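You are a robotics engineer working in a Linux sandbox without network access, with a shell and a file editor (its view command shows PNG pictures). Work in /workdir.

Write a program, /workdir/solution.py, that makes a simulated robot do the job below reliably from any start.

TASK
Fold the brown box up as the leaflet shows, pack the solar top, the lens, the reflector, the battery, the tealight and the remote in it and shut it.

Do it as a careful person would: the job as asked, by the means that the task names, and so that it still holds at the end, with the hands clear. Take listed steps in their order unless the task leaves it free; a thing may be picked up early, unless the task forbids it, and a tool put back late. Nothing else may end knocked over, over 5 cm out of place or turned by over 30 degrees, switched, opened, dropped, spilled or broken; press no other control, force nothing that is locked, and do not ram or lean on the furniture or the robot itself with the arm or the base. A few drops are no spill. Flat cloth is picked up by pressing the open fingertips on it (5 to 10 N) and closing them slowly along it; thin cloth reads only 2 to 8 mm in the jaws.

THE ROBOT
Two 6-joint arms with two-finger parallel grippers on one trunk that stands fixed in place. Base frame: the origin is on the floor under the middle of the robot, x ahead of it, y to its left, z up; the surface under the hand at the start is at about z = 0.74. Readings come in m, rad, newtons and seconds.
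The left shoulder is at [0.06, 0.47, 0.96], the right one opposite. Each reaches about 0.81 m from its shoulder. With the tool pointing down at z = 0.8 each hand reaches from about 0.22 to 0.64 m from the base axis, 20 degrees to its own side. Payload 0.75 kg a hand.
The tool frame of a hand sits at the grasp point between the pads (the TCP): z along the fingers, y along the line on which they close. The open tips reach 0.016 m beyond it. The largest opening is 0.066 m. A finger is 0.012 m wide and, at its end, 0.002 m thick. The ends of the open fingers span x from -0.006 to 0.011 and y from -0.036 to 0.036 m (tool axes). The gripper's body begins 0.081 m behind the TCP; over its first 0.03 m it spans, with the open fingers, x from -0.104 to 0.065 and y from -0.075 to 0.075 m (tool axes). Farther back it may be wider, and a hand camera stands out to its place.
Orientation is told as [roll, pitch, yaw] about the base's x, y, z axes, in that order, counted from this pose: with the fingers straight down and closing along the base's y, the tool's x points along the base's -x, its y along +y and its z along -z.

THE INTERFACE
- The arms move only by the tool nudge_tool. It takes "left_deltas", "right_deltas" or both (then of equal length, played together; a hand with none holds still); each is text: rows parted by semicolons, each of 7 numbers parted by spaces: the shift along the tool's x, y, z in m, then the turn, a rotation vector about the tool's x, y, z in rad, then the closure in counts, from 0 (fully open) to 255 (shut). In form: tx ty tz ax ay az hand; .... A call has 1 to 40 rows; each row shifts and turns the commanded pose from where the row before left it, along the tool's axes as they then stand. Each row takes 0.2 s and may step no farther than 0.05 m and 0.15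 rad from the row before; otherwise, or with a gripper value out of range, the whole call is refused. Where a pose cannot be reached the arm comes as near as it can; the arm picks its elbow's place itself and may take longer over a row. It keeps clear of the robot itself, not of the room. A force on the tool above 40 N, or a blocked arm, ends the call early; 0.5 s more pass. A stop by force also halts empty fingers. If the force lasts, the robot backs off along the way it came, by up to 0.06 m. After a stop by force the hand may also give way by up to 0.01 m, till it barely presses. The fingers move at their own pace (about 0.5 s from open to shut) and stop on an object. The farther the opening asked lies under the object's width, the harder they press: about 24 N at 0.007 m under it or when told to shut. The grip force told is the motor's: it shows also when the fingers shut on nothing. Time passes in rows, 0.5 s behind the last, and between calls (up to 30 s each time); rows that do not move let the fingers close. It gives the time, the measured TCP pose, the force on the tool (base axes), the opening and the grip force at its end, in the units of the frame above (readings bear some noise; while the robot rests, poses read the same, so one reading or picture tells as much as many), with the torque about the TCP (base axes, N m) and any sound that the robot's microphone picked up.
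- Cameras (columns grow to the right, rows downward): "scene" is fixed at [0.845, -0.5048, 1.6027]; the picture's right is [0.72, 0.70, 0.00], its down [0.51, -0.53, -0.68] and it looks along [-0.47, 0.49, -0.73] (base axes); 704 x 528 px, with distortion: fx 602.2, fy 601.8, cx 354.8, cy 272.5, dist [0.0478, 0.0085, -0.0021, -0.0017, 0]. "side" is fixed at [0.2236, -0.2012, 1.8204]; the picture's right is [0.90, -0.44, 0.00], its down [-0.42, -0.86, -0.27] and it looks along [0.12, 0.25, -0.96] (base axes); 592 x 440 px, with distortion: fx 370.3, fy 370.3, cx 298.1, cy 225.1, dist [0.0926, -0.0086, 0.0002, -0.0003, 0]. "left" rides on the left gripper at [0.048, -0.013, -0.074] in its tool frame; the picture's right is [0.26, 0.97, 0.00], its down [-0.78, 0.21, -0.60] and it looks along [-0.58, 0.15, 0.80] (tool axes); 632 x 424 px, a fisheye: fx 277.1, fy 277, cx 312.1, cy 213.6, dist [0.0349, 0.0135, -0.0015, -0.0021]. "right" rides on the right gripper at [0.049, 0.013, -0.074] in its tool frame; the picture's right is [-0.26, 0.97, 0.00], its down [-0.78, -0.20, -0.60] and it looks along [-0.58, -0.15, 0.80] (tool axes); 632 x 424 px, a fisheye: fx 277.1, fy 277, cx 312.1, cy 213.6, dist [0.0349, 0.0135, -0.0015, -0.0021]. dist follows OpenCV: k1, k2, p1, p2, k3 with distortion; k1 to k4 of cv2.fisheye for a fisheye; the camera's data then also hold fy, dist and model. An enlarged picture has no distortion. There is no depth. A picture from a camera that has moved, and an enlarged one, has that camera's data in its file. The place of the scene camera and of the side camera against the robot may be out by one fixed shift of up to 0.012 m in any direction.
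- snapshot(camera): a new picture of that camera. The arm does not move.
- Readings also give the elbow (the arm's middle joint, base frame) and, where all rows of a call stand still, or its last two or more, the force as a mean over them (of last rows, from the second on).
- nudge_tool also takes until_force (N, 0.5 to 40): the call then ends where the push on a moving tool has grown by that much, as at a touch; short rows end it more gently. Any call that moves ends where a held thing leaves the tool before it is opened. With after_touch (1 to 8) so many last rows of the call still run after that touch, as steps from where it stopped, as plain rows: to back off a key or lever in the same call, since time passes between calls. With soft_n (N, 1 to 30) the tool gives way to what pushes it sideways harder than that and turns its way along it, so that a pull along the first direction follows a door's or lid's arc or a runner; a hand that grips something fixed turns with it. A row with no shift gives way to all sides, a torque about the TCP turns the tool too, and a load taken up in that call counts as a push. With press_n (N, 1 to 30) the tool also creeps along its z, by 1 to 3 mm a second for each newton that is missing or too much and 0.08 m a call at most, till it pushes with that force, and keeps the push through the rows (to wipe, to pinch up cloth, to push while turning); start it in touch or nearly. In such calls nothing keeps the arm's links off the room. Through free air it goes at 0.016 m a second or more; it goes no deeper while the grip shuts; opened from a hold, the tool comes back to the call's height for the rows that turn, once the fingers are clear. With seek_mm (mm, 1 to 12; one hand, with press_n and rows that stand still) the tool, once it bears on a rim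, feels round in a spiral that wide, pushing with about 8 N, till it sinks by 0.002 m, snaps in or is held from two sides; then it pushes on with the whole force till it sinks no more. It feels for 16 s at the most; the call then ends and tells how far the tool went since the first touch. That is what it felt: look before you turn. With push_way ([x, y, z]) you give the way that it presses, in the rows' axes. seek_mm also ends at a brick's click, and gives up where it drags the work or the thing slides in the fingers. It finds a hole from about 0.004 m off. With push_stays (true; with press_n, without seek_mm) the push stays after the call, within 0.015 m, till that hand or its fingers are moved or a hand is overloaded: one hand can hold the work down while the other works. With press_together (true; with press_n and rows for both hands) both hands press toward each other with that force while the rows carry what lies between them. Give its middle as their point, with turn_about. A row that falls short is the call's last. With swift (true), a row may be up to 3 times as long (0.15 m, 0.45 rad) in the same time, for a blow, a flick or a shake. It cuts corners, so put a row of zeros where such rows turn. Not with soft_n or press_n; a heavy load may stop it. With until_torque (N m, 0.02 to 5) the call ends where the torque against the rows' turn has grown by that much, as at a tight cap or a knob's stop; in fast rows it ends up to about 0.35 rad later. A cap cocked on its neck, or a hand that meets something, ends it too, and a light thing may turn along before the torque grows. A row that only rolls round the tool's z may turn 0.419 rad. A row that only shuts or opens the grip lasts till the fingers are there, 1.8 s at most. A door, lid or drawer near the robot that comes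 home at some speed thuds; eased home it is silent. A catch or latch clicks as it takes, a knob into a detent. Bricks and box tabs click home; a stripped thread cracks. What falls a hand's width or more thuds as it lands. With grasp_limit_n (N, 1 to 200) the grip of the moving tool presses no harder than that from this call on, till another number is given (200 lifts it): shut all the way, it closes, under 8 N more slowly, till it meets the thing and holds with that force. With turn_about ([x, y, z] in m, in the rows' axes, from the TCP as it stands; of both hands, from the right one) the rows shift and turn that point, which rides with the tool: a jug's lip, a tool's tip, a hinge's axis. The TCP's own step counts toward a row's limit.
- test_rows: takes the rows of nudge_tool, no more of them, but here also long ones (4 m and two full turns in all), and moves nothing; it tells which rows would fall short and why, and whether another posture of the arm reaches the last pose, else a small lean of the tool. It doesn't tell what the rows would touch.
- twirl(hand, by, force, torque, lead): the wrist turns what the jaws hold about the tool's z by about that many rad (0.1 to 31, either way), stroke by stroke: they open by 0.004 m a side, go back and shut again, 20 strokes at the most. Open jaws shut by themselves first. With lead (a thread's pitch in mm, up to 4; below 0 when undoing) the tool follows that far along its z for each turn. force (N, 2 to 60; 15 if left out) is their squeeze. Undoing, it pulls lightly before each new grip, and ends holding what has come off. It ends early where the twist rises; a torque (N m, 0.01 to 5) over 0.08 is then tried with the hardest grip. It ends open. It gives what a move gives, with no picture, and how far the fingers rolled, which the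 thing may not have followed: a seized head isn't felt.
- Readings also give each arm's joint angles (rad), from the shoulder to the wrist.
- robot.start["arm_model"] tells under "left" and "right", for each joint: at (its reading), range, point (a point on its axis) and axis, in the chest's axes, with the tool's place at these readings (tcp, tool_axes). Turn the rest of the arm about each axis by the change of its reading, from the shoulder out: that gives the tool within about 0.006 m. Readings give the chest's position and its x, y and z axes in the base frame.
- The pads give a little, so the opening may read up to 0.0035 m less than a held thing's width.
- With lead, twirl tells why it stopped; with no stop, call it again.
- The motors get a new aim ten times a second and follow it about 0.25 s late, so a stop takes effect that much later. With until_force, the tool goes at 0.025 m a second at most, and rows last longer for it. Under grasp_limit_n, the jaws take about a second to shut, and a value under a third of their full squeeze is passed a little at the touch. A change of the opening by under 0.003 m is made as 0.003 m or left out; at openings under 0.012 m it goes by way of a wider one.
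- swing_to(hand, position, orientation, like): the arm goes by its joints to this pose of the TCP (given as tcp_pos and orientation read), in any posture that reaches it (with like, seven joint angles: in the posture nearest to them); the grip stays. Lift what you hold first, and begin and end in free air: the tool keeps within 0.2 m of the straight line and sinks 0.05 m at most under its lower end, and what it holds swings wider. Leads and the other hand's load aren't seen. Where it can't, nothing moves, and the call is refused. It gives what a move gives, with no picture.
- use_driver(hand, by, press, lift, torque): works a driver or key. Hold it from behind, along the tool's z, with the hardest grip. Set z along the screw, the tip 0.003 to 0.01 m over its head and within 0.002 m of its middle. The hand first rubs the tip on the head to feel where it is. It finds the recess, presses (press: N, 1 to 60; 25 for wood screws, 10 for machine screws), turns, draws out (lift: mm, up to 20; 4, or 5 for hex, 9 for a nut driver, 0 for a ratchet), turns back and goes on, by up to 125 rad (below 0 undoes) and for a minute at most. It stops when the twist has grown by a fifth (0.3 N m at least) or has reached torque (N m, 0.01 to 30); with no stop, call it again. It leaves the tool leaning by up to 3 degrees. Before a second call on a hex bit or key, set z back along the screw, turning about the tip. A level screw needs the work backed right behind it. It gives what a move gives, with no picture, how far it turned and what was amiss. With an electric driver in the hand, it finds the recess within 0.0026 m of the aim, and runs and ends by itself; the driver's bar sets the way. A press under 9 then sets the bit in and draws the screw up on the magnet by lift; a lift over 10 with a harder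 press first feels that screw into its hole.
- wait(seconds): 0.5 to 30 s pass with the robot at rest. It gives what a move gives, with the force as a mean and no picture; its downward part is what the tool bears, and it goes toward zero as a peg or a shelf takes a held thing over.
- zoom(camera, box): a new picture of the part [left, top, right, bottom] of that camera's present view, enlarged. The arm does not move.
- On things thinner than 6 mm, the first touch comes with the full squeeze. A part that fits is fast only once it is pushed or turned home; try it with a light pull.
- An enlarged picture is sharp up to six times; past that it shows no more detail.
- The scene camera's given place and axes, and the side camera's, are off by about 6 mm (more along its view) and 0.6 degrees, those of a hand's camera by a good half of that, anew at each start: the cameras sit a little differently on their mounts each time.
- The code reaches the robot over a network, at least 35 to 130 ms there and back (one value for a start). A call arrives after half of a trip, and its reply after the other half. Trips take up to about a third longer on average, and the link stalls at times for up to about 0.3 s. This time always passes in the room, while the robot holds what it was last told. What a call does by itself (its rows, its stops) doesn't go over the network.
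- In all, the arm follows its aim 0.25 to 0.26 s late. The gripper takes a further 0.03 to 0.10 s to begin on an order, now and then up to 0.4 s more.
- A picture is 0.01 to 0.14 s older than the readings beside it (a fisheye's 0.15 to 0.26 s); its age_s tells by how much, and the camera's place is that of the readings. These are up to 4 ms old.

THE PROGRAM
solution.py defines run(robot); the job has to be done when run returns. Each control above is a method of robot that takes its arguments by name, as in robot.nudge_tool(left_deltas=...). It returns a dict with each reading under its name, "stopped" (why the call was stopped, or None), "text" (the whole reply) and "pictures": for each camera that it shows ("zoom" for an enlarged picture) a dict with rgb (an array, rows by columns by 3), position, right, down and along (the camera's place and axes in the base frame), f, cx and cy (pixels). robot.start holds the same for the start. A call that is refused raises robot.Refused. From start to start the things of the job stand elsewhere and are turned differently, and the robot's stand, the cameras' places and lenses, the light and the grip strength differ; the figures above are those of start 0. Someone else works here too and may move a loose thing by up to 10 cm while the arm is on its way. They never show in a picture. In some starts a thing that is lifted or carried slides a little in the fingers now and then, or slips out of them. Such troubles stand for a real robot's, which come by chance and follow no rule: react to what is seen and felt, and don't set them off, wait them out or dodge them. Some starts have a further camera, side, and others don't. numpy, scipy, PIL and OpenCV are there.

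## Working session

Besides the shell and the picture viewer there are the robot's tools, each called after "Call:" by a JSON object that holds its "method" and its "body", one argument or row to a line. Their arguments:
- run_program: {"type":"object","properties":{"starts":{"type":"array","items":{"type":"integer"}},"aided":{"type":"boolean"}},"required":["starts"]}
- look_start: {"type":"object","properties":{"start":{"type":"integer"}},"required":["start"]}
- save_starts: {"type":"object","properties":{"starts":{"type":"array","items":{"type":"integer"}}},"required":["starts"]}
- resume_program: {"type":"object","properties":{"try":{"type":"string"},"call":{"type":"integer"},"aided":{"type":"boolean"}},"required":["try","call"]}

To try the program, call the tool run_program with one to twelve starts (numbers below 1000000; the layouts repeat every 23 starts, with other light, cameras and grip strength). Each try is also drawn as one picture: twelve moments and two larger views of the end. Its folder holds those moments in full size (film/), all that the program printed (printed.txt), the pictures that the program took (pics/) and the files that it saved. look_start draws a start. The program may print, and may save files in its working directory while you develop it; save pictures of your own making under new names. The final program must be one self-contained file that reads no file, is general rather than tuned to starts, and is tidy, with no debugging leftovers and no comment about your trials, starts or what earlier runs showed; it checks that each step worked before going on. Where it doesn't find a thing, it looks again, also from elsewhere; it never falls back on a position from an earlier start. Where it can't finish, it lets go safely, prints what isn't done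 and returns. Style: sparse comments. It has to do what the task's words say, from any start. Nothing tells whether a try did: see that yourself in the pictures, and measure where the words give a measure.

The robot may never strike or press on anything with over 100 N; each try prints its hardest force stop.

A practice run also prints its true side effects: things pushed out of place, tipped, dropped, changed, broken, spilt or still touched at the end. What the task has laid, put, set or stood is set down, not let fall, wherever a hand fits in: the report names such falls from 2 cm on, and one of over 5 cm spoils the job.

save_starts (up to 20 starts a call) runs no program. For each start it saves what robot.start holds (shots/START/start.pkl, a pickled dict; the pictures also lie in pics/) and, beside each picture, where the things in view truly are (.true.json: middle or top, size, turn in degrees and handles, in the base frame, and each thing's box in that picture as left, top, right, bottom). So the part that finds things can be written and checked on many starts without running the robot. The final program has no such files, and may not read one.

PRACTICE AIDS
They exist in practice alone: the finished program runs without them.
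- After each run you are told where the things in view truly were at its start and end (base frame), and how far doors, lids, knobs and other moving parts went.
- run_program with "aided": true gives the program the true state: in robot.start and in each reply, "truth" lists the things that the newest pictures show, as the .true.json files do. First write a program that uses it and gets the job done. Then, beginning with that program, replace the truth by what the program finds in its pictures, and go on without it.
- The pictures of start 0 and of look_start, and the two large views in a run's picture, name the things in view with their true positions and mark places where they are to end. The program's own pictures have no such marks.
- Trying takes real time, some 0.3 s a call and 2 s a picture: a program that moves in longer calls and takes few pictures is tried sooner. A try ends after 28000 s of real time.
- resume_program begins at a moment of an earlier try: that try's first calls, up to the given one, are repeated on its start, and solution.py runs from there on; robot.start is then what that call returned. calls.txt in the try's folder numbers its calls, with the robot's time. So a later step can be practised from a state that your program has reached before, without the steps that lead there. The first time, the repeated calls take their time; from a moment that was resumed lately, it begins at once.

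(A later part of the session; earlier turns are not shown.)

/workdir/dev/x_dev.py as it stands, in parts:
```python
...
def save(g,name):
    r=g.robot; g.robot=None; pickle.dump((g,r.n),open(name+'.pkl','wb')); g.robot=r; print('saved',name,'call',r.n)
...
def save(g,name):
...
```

View /workdir/runs/023_start7/film.png

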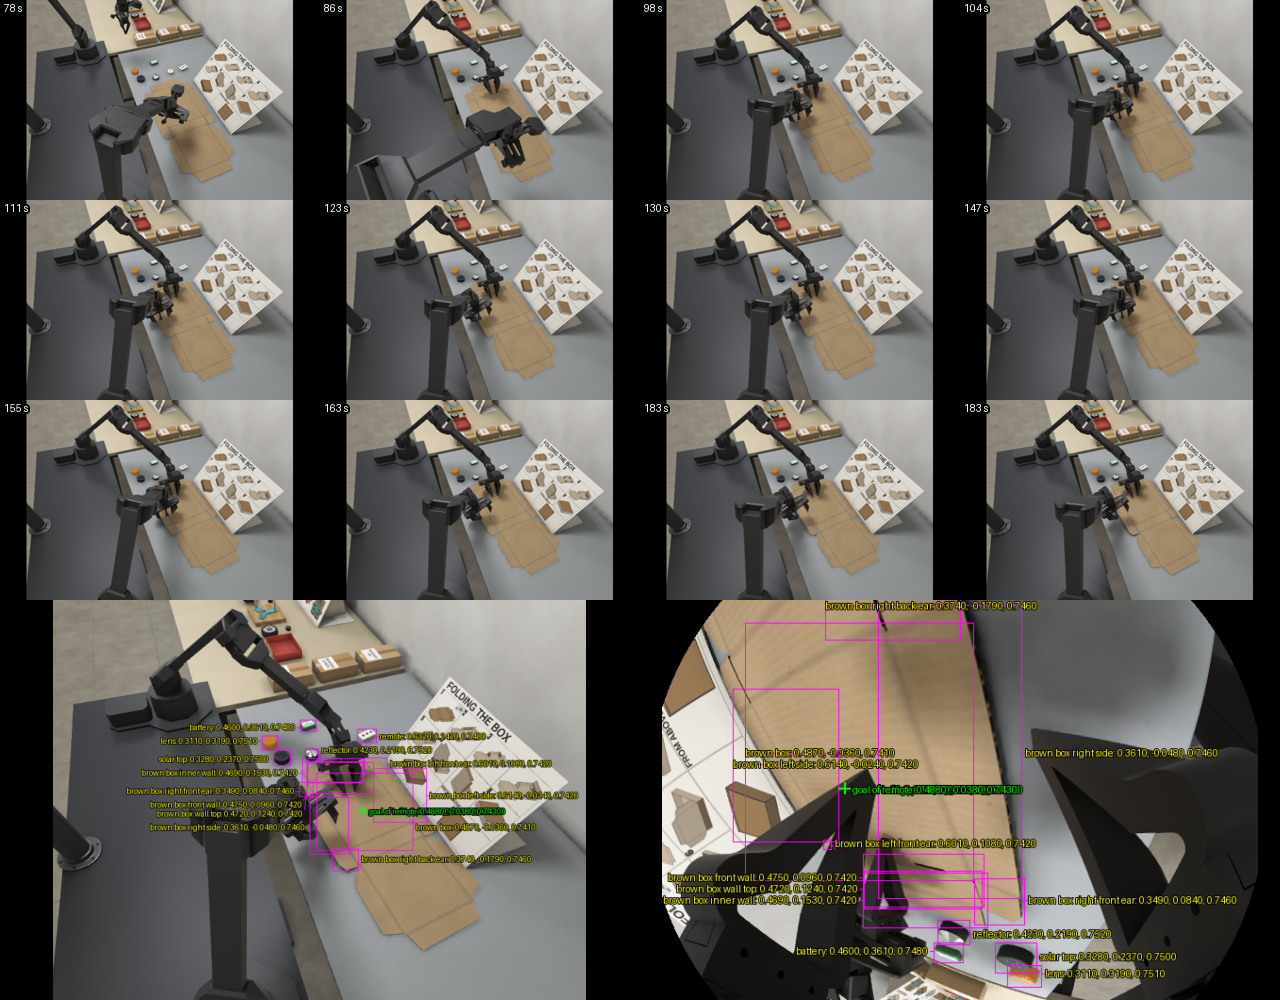

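```bash
cd /workdir; ls runs/004_start13/pics | grep png; cat dev/e_fing.py; python3 - <<'E'
from PIL import Image
import glob
fs=sorted(glob.glob('/workdir/runs/004_start13/pics/*zoom.png'))[:6]
ims=[Image.open(f).convert('RGB') for f in fs]
print([i.size for i in ims])
W=Image.new('RGB',(1500,1000))
for k,i in enumerate(ims):
    i=i.point(lambda v:255*(v/255)**.55); i.thumbnail((500,500)); W.paste(i,(k%3*500,k//3*500))
W.save('/tmp/a.png')
E
```

```text
000_left.png
000_right.png
000_scene.png
000_side.png
009_scene.png
011_scene.png
012_zoom.png
013_zoom.png
014_zoom.png
def run(robot):
    g=Rig(robot); sc=robot.start['pictures']['scene']; c=sc['position']
    g.swing('left',DOWN,[.3,.6,1.0])
    p=np.array([.4,-.05,.93]); v=unit(c-p); k=0
    for grip in (0,255):
      for ax in (0,1):
        z=unit(np.array([0,0,-1])+v[2]*v)
        best=None
        for roll in range(-90,91,10):
          for sg in (1,-1):
            zz=rot(v,roll)@z
            R=frame(zz,sg*v if ax else sg*np.cross(zz,v)); q,d=ik('right',R,p)
            if q is None or d>.59 or zz[2]>0: continue
            cost=abs(q[3])+abs(q[5])*.5+3*max(0,.3-abs(q[4]))+5*max(0,q[4]-1.9)
            if best is None or cost<best[0]: best=(cost,R)
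        R=best[1]
        g.swing('right',R,p); g.go(right=[(R,p,grip)])
        R,pp=g.read('right')
        X=pp-.045*R[:,2]-c; u=sc['f']*(X@sc['right'])/(X@sc['along'])+sc['cx']; w=sc['f']*(X@sc['down'])/(X@sc['along'])+sc['cy']; s=sc['f']*.1/np.linalg.norm(X)
        r=robot.zoom(camera='scene',box=[int(u-s*1.33),int(w-s),int(u+s*1.33),int(w+s)])
        pickle.dump((r['pictures']['zoom'],R,pp,ax),open(f'f{k}.pkl','wb')); k+=1
        g.shot('right')
[(704, 525), (704, 525), (704, 525)]
```

View /tmp/a.png

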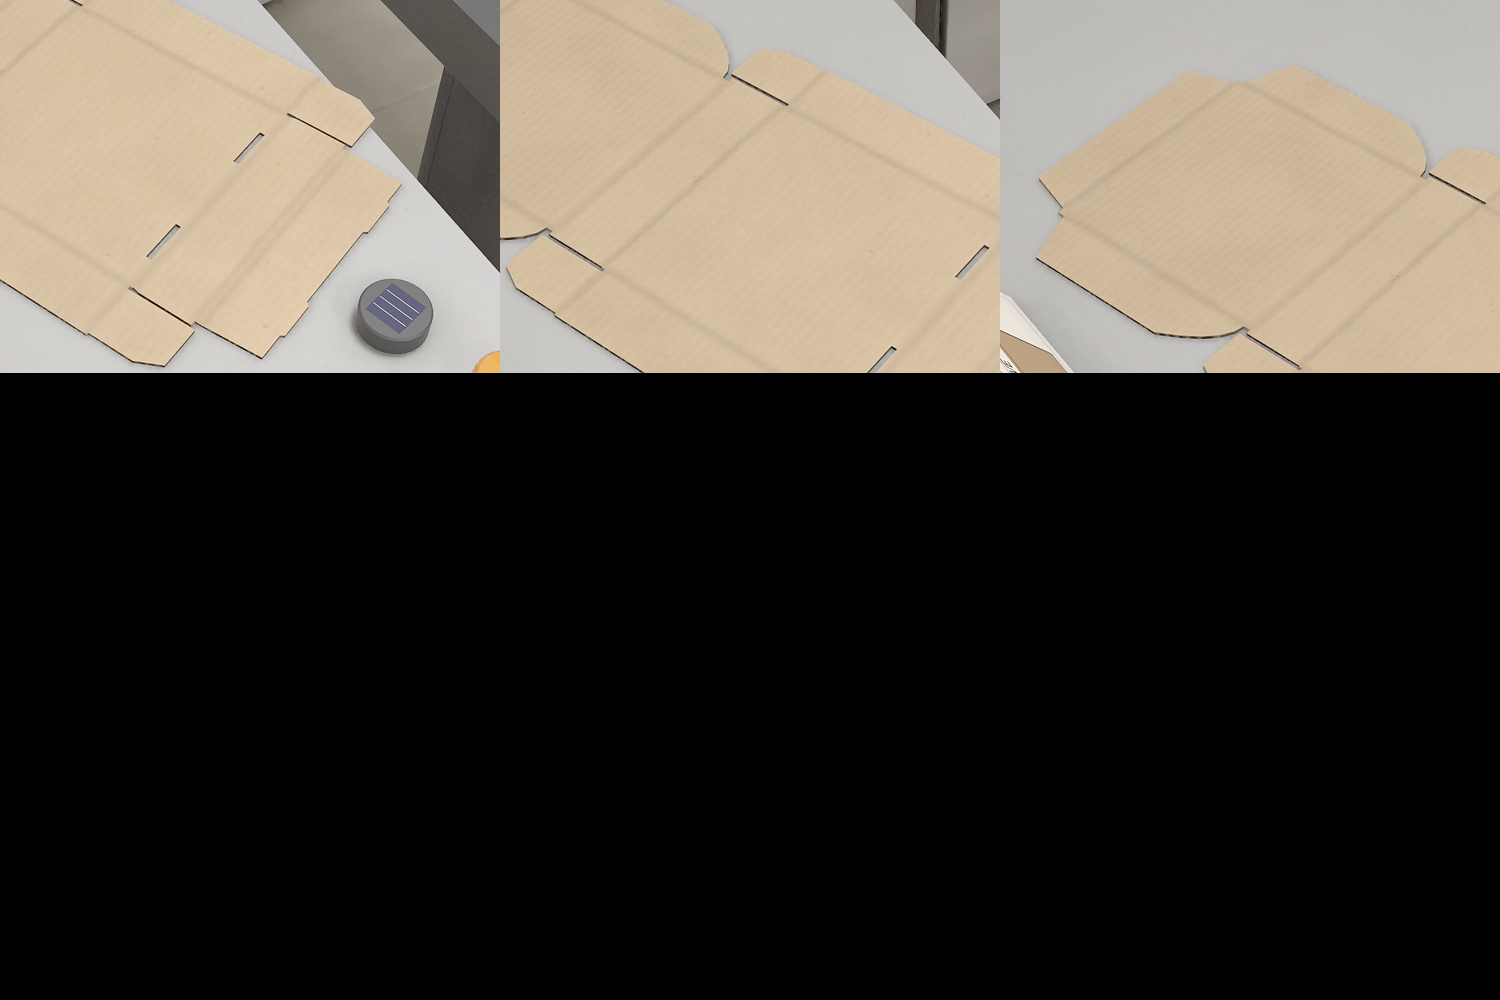

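```bash
cd /workdir; python3 - <<'E'
from PIL import Image
import glob
fs=sorted(glob.glob('/workdir/runs/006_start19/pics/*zoom.png'))[:4]
ims=[Image.open(f).convert('RGB') for f in fs]
print(fs,[i.size for i in ims])
W=Image.new('RGB',(1200,900))
for k,i in enumerate(ims):
    i=i.point(lambda v:255*(v/255)**.55); i.thumbnail((600,450)); W.paste(i,(k%2*600,k//2*450))
W.save('/tmp/a.png')
E
```

```text
['/workdir/runs/006_start19/pics/004_zoom.png', '/workdir/runs/006_start19/pics/009_zoom.png', '/workdir/runs/006_start19/pics/013_zoom.png', '/workdir/runs/006_start19/pics/018_zoom.png'] [(704, 525), (704, 525), (704, 525), (704, 525)]
```

View /tmp/a.png

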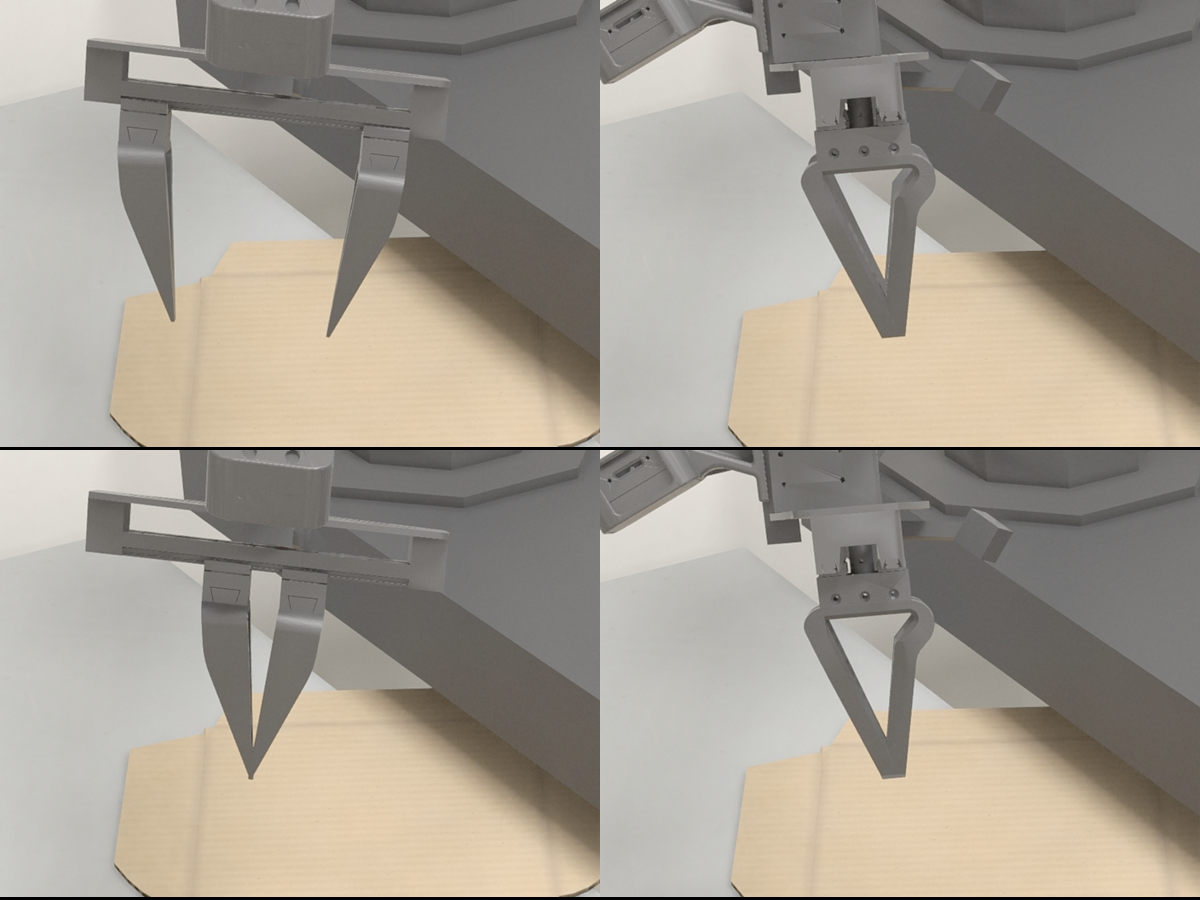

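```bash
cd /workdir; ls dev runs | head -100
```

```text
dev:
a_core.py
a_vis.py
an7.py
an8.py
an_cal.py
an_cal2.py
an_cal3.py
an_id.py
an_id2.py
an_id3.py
e1.py
e2.py
e3.py
e4.py
e5.py
e6.py
e7.py
e_cal.py
e_cal2.py
e_fing.py
e_id.py
fit0.py
geo0.py
lib0.py
lib1.py
mk.sh
vis.py
x1.py
x2.py
x3.py
x4.py
x5.py
x6.py
x_dev.py

runs:
003_start2
004_start13
005_start7
006_start19
007_start7
008_start7
009_start7
010_start4
011_start7
012_start7
013_start12
013_start7
014_start7
015_start30
015_start55
015_start7
016_start7
017_start7
018_start7
019_start7
020_start7
021_start7
022_start7
023_start7
```

```bash
cd /workdir/dev; cat a_core.py a_vis.py x_dev.py mk.sh
```

```text
import numpy as np
import cv2
from scipy.ndimage import map_coordinates
from scipy.optimize import least_squares
from scipy.spatial.transform import Rotation

X, Y, Z = np.eye(3)
inv = np.linalg.inv
DOWN = np.diag([-1., 1., -1.])
UPPER_ARM, FOREARM, HAND = .3059, .3, .1998
UPPER_BEND = np.arctan2(.3, .06)
JOINT_LOW = np.array([-3.0, -1.78, .07, -3.0, -1.8, -3.0])
JOINT_HIGH = np.array([3.0, 1.19, 3.07, 3.0, 2.16, 3.0])
JOINT_FRICTION = np.array([.0035, .012, .0075, .004, .004, .004])
JOINT_STIFFNESS = np.array([200., 265., 230., 60., 60., 20.])
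OPEN = .066


class Trouble(Exception):
    pass


def unit(v):
    v = np.asarray(v, float)
    return v / np.linalg.norm(v)


def pose(R=np.eye(3), p=(0, 0, 0)):
    T = np.eye(4)
    T[:3, :3], T[:3, 3] = R, p
    return T


def shift(*p):
    return pose(p=np.hstack(p))


def rot(axis, degrees):
    return Rotation.from_rotvec(unit(axis) * np.radians(degrees)).as_matrix()


def turn(axis, degrees, about=(0, 0, 0)):
    R = rot(axis, degrees)
    return pose(R, np.asarray(about) - R @ about)


def from_vector(v):
    return pose(Rotation.from_rotvec(v[3:]).as_matrix(), v[:3])


def to_vector(T):
    return np.r_[T[:3, 3], Rotation.from_matrix(T[:3, :3]).as_rotvec()]


def apply(T, points):
    return np.asarray(points, float) @ T[:3, :3].T + T[:3, 3]


def facing(z, y):
    """Tool axes with the fingers along z, closing as nearly along y as can be."""
    z = unit(z)
    y = unit(np.asarray(y, float) - np.dot(y, z) * z)
    return np.array([np.cross(y, z), y, z]).T


def fingertip(side=0, gap=0.):
    return np.array([.006, side * gap / 2, .016])


def tool_at(R, place, point=fingertip()):
    return pose(R, np.asarray(place, float) - R @ point)


class Arm:
    """Kinematics of one arm, its calibration and the state of its joints' friction."""

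    def __init__(self, name, reply):
        self.name = name
        self.shoulder = np.array(reply['arm_model'][name]['point'][1]) + reply['chest position']
        self.signs = np.array([-1, 1, 1, -1, 1, -1]) if name == 'left' else np.ones(6)
        self.offsets, self.mount, self.eye = np.zeros(6), np.eye(4), None
        self.gap = reply[name + '_finger_gap']
        self.trim = np.zeros(6)
        self.read(reply)
        self.restart()

    def read(self, reply):
        self.q = np.array(reply[self.name + '_joint angles'])[[0, 1, 3, 4, 5, 6]] * self.signs
        R = Rotation.from_euler('xyz', reply[self.name + '_orientation']).as_matrix() @ DOWN
        self.reading = pose(R, reply[self.name + '_tcp_pos'])
        self.opening = reply[self.name + '_finger_gap']

    def restart(self):
        self.sent, self.aim, self.way = self.reading, self.q, np.zeros(6)

    def forward(self, q):
        rise, dip = UPPER_BEND - q[1], q[1] + q[2] - np.pi / 2
        r = UPPER_ARM * np.cos(rise) + FOREARM * np.cos(dip)
        z = UPPER_ARM * np.sin(rise) - FOREARM * np.sin(dip)
        R = (Rotation.from_euler('ZY', [q[0], dip]) * Rotation.from_euler('XYX', q[3:])).as_matrix() @ rot(Y, 90)
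        return pose(R, self.shoulder + [r * np.cos(q[0]), r * np.sin(q[0]), z] + HAND * R[:, 2])

    def true(self, q):
        return self.mount @ self.forward(q + self.offsets)

    def solve(self, T, near=None):
        """Joint readings that put the real tool at T, or None."""
        T = inv(self.mount) @ T
        w = T[:3, 3] - HAND * T[:3, 2] - self.shoulder
        r, d = np.hypot(w[0], w[1]), np.linalg.norm(w)
        if not .1 < d < UPPER_ARM + FOREARM - .003:
            return None
        waist = np.arctan2(w[1], w[0])
        rise = np.arctan2(w[2], r) + np.arccos((UPPER_ARM ** 2 + d * d - FOREARM ** 2) / (2 * UPPER_ARM * d))
        dip = -np.arctan2(w[2] - UPPER_ARM * np.sin(rise), r - UPPER_ARM * np.cos(rise))
        M = Rotation.from_euler('ZY', [waist, dip]).as_matrix().T @ T[:3, :3] @ rot(Y, -90)
        a, b, c = Rotation.from_matrix(M).as_euler('XYX')
        if near is not None and np.cos(a - near[3]) < 0:
            a, b, c = a - np.copysign(np.pi, a), -b, c - np.copysign(np.pi, c)
        q = np.array([waist, UPPER_BEND - rise, dip + np.pi / 2 - UPPER_BEND + rise, a, b, c]) - self.offsets
        return q if np.all((q > JOINT_LOW) & (q < JOINT_HIGH)) else None

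    def order(self, q):
        """The pose to command so that sag and friction leave the joints at q."""
        self.way = np.clip(self.way + (q - self.aim) / .001, -1, 1)
        self.aim = q
        upper, fore = UPPER_ARM * np.cos(UPPER_BEND - q[1]), FOREARM * np.sin(q[1] + q[2])
        sag = np.array([0, .004 + .045 * upper + .025 * fore, .025 * fore, 0, 0, 0])
        return self.forward(q + JOINT_FRICTION * self.way - sag + self.trim)

    def pushing(self, T, force, point=fingertip()):
        """The pose to aim at so that the point of a tool held up at T pushes with that force."""
        q = self.solve(T, self.aim)
        if q is None:
            raise Trouble(f'the {self.name} hand cannot reach {np.round(T[:3, 3], 3)}')
        J = np.array([apply(self.true(q + e * 1e-5), point) - apply(T, point) for e in np.eye(6)]) / 1e-5
        return self.true(q + J @ force / JOINT_STIFFNESS)

    @property
    def now(self):
        return self.true(self.q)

    @property
    def goal(self):
        return self.true(self.aim)

    def tip(self, side=0):
        return apply(self.now, fingertip(side, self.opening))


class Rig:
    def __init__(self, robot):
        self.robot = robot
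        self.left, self.right = self.arms = [Arm(name, robot.start) for name in ('left', 'right')]

    def call(self, control, **arguments):
        reply = getattr(self.robot, control)(**arguments)
        for arm in self.arms:
            arm.read(reply)
        return reply

    def swing(self, arm, T):
        q = arm.solve(T)
        if q is None:
            raise Trouble('a pose is out of reach')
        sent = arm.order(q)
        angles = Rotation.from_matrix(sent[:3, :3] @ DOWN).as_euler('xyz')
        like = np.insert(q * arm.signs, 2, 0)
        self.call('swing_to', hand=arm.name, position=sent[:3, 3].tolist(), orientation=angles.tolist(), like=like.tolist())
        arm.sent = sent

    def move(self, ways, step=.03, **options):
        """Takes each arm through its waypoints: poses, or (pose, gap) pairs. False where a force stopped it."""
        ways = {arm: [w if isinstance(w, tuple) else (w, None) for w in way] for arm, way in ways.items()}
        length = max(map(len, ways.values()))
        last = {arm: (arm.goal, arm.gap, arm.aim) for arm in ways}
        plan = {arm: [] for arm in ways}
        for i in range(length):
            targets = {arm: way[min(i, len(way) - 1)] for arm, way in ways.items()}
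            moves = {arm: to_vector(inv(last[arm][0]) @ targets[arm][0]) for arm in ways}
            count = max(max(np.linalg.norm(v[:3]) / step, np.linalg.norm(v[3:]) / min(.09, step * 10)) for v in moves.values())
            count = max(1, int(np.ceil(count - .01)))
            for arm, (T, gap) in targets.items():
                start, first_gap, q = last[arm]
                gap = first_gap if gap is None else gap
                for t in np.arange(1, count + 1) / count:
                    q = arm.solve(start @ from_vector(moves[arm] * t), q)
                    if q is None:
                        raise Trouble(f'the {arm.name} hand cannot reach {np.round(T[:3, 3], 3)}')
                    plan[arm].append((q, first_gap + t * (gap - first_gap)))
                last[arm] = T, gap, q
        for i in range(0, len(plan[arm]), 40):
            texts = {}
            for arm, rows in plan.items():
                lines = []
                for q, arm.gap in rows[i:i + 40]:
                    sent = arm.order(q)
                    closure = int(np.clip(round(255 * (1 - arm.gap / OPEN)), 0, 255))
                    lines.append(' '.join(f'{v:.6f}' for v in to_vector(inv(arm.sent) @ sent)) + f' {closure}')
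                    arm.sent = sent
                texts[arm.name + '_deltas'] = ';'.join(lines)
            reply = self.call('nudge_tool', **texts, **options)
            if reply['stopped']:
                print('stopped:', reply['stopped'])
                for arm in ways:
                    arm.restart()
                return False
        return True

    def settle(self, arms, tolerance=.001, tries=4):
        """In free air: corrects what the friction model left over."""
        goals = {arm: arm.goal for arm in arms}
        for _ in range(tries):
            off = [arm for arm in arms if np.linalg.norm(apply(goals[arm], fingertip()) - arm.tip()) > tolerance]
            if not off:
                return
            for arm in off:
                arm.trim = np.clip(arm.trim + .8 * (arm.aim - arm.q), -.015, .015)
                arm.aim = arm.q
            self.move({arm: [goals[arm]] for arm in off})

    def look(self, camera, pause=.6):
        if pause:
            self.call('wait', seconds=pause)
        reply = self.robot.snapshot(camera=camera)
        arm = {a.name: a for a in self.arms}.get(camera)
        return View(reply['pictures'][camera], camera, arm)


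class View:
    """A picture with its camera. T is the camera's pose: x right, y down, z along."""

    def __init__(self, picture, name, arm=None):
        self.name, self.arm, self.rgb = name, arm, picture['rgb']
        self.model, self.dist = picture.get('model'), picture.get('dist')
        self.focal = np.array([picture['f'], picture.get('fy', picture['f'])])
        self.centre = np.array([picture['cx'], picture['cy']])
        u, _, v = np.linalg.svd(np.array([picture['right'], picture['down'], picture['along']]).T)
        self.T = pose(u @ v, picture['position'])
        if arm:
            if arm.eye is None:
                arm.eye = arm.first_eye = inv(arm.reading) @ self.T
            self.q = arm.q
            self.T = arm.now @ arm.eye

    def project(self, points, T=None):
        p = apply(inv(self.T if T is None else T), points)
        xy, z = p[..., :2], p[..., 2:]
        if self.model == 'fisheye':
            r = np.linalg.norm(xy, axis=-1, keepdims=True) + 1e-12
            a = np.arctan2(r, z)
            xy = xy / r * a * np.polyval([*self.dist[::-1], 1], a * a)
        else:
            xy = xy / np.maximum(z, 1e-3)
            if self.model:
                k1, k2, p1, p2, k3 = self.dist
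                x, y = xy[..., 0], xy[..., 1]
                r = x * x + y * y
                g = 1 + r * (k1 + r * (k2 + r * k3))
                xy = np.stack([x * g + 2 * p1 * x * y + p2 * (r + 2 * x * x), y * g + p1 * (r + 2 * y * y) + 2 * p2 * x * y], -1)
        return xy * self.focal + self.centre

    def inside(self, uv, margin=4):
        return np.all((uv > margin) & (uv < np.array(self.rgb.shape[1::-1]) - 1 - margin), -1)


def sample(image, uv):
    return map_coordinates(image, [uv[..., 1], uv[..., 0]], order=1, mode='nearest')


HALF_OUTLINE = [(0, .2135), (.039, .2135), (.040, .2165), (.071, .2165), (.073, .2135), (.0945, .2135), (.098, .1615), (.1045, .161),
                (.140, .161), (.150, .141), (.150, .104), (.1515, .103), (.1515, -.103), (.150, -.104), (.150, -.141), (.140, -.161),
                (.1045, -.161), (.098, -.164), (.106, -.1665), (.113, -.1715), (.122, -.182), (.131, -.195), (.139, -.210), (.139, -.337),
                (.098, -.353), (.097, -.3605), (.091, -.3605), (.080, -.403), (0, -.403)]
CARD = .003


def outline(step=.006):
    """Points on the flat blank's upper rim, and the outward direction at each."""
    corners = np.array(HALF_OUTLINE + [(-x, y) for x, y in HALF_OUTLINE[-2:0:-1]])
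    points, normals = [], []
    for a, b in zip(corners, np.roll(corners, -1, 0)):
        length = np.linalg.norm(b - a)
        if length > .009:
            count = int(length / step)
            for t in (np.arange(count) + .5) / count:
                points.append([*(a + t * (b - a)), CARD])
                normals.append(unit([a[1] - b[1], b[0] - a[0], 0]))
    return np.array(points), np.array(normals)


def sight_blank(view, T, spans=(30, 25, 20, 12, 6, 3, 3)):
    """The camera's pose against the flat blank, from the guess T, with its information matrix and the count of rim points that fit."""
    rgb = view.rgb.astype(np.float32)
    brown, grey = cv2.GaussianBlur(rgb[..., 0] - rgb[..., 2], (0, 0), .7), rgb.mean(2)
    rim, outward = outline()
    for span in spans:
        uv = view.project(rim, T)
        along = view.project(rim + 1e-4 * np.cross(Z, outward), T) - uv
        normal = along[:, ::-1] * [1, -1] / np.linalg.norm(along, axis=1)[:, None]
        normal *= np.sign((normal * (view.project(rim + 1e-4 * outward, T) - uv)).sum(1))[:, None]
        s = np.arange(-span - 4, span + 4.01, .5)
        line = uv[:, None] + s[None, :, None] * normal[:, None]
        b, g = sample(brown, line), sample(grey, line)
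        drop = (b[:, 6:-10] - b[:, 10:-6]) * (g[:, 16:] > .6 * g[:, :-16])
        i, k = np.arange(len(uv)), np.clip(drop.argmax(1), 1, drop.shape[1] - 2)
        before, peak, after = drop[i, k - 1], drop[i, k], drop[i, k + 1]
        found = s[8 + k] + .5 * np.clip(.5 * (before - after) / np.minimum(before - 2 * peak + after, -1e-6), -1, 1)
        ok = (peak > 12) & view.inside(uv)
        target = (uv + found[:, None] * normal)[ok]

        def misses(T):
            return ((view.project(rim[ok], T) - target) * normal[ok]).sum(1)

        for _ in range(5):
            r = misses(T)
            J = np.array([(misses(T @ from_vector(e * 1e-5)) - r) / 1e-5 for e in np.eye(6)]).T
            weighted = J.T / (1 + (r / max(span / 6, .5)) ** 2)
            T = T @ from_vector(-np.linalg.solve(weighted @ J + np.diag([10] * 3 + [.3] * 3) * span ** 2, weighted @ r))
    return T, weighted @ J, int((abs(r) < 1).sum())


def whitener(information):
    spread = inv(information + np.eye(6)) + np.diag([.0004 ** 2] * 3 + [.002 ** 2] * 3)
    return np.linalg.cholesky(inv(spread)).T


def calibrate(arm, sightings):
    """Fits the arm's joint offsets, mount and camera mount to (joints, camera pose, whitener) triples."""
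    spread = np.r_[[.035] * 6, [.008] * 3, [.005] * 3, [.003] * 3, [.006] * 3]

    def misses(x):
        v = x * spread
        arm.offsets = v[:6]
        arm.mount = shift(arm.shoulder) @ from_vector(v[6:12]) @ shift(-arm.shoulder)
        arm.eye = arm.first_eye @ from_vector(v[12:])
        return np.concatenate([W @ to_vector(inv(T) @ arm.true(q) @ arm.eye) for q, T, W in sightings] + [x])

    fit = least_squares(misses, np.zeros(18), loss='soft_l1', f_scale=2)
    return misses(fit.x)


import pickle, os
np.set_printoptions(linewidth=200, suppress=True, precision=1)
class Spy:
    def __init__(s, robot, n=0): s.r=robot; s.n=n; s.start=robot.start; s.Refused=robot.Refused; s.truth={}; s.note(robot.start)
    def note(s, r):
        for t in r.get('truth',[]) or []: s.truth[t['name']]=t
        s.fresh={t['name'] for t in r.get('truth',[]) or []}; s.last=r
    def __getattr__(s, k):
        def f(**kw):
            r=getattr(s.r,k)(**kw); s.n+=1; s.note(r); return r
        return f
def short(n): return n[10:].replace('right','N').replace('left','F').replace(' ','').replace('front','f').replace('back','b')
def ang(g): return ' '.join(f"{short(n)}={t['now']:.1f}" for n,t in g.robot.truth.items() if 'now' in t and abs(t['now'])>.5 and n in g.robot.fresh)
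def truebox(g):
    t=g.robot.truth['brown box']; return pose(rot(Z,t['yaw']+180),[*t['centre'][:2],.74])
def tell(g,tag,*arms):
    B=inv(truebox(g)); t=g.robot.truth['brown box']; s=tag
    for a in arms:
        s+=f" {a.name[0]} tip {1000*apply(B,a.tip())} off {1000*(a.tip()-apply(a.goal,fingertip()))} F {np.round(g.robot.last[a.name+'_ft_force'])} gap {1000*a.opening:.0f}"
    print(s,'|',ang(g),'| box',t['centre'],t['yaw'],t['tilt'])
def save(g,name):
    r=g.robot; g.robot=None; pickle.dump((g,r.n),open(name+'.pkl','wb')); g.robot=r; print('saved',name,'call',r.n)
class U(pickle.Unpickler):
    def find_class(s,m,n): return globals()[n] if n in globals() and isinstance(globals()[n],type) else super().find_class(m,n)
def load(robot,path):
    d,n=pickle.load(open('/workdir/runs/'+path+'.pkl','rb'))
    def mk(o):
        if isinstance(o,dict) and '__cls' in o:
            if id(o) not in seen:
                x=seen[id(o)]=object.__new__(globals()[o['__cls']]); x.__dict__.update({k:mk(v) for k,v in o.items() if k!='__cls'})
            return seen[id(o)]
        if isinstance(o,(list,tuple)): return type(o)(mk(v) for v in o)
        if isinstance(o,dict): return {k:mk(v) for k,v in o.items()}
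        return o
    seen={}; g=mk(d); g.robot=Spy(robot,n); return g
def save(g,name):
    seen={}
    def un(o):
        if isinstance(o,Spy): return None
        if type(o).__name__ in globals() and isinstance(o,globals()[type(o).__name__]) and hasattr(o,'__dict__'):
            if id(o) not in seen:
                x=seen[id(o)]={'__cls':type(o).__name__}; x.update({k:un(v) for k,v in o.__dict__.items()})
            return seen[id(o)]
        if isinstance(o,(list,tuple)): return type(o)(un(v) for v in o)
        if isinstance(o,dict): return {k:un(v) for k,v in o.items()}
        return o
    pickle.dump((un(g),g.robot.n),open(name+'.pkl','wb')); print('saved',name,'call',g.robot.n)
def aided_calibration(g):
    B=truebox(g)
    g.swing(g.right,pose(DOWN,[.3,-.45,1.0]))
    for arm,sg in ((g.left,1),(g.right,-1)):
        S=[]
        for yaw,lean,side,p in ((60,25,0,(.36,.1,.9)),(90,45,0,(.40,.02,.84)),(0,30,10,(.3,.05,.88)),(-30,20,-10,(.3,0,.92)),(120,35,20,(.5,.1,.87)),(160,30,10,(.5,.12,.92)),(90,10,-15,(.4,.12,.85)),(45,10,20,(.38,.08,.86))):
            R=rot(X,-sg*lean)@rot(Y,-side)@rot(Z,-sg*yaw)@DOWN
            T=pose(R,np.array(p)*[1,sg,1]+[0,-.1*(sg<0),0])
            if S: g.move({arm:[T]})
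            else: g.swing(arm,T)
            v=g.look(arm.name); C,H,n=sight_blank(v,inv(B)@v.T)
            e=to_vector(inv(v.T)@B@C)
            if n>40: S.append((v.q,B@C,whitener(H))); r=calibrate(arm,S)
            print(arm.name,n,1000*e,round((r**2).sum()))
        g.move({arm:[pose(DOWN,[.3,sg*.4,1.0])]})
        print(1000*arm.offsets,1000*to_vector(inv(arm.first_eye)@arm.eye))
#!/bin/bash
cd /workdir/dev; cat a_*.py x_dev.py "$@" > ../solution.py; python3 -c "import ast;ast.parse(open('../solution.py').read())"
```

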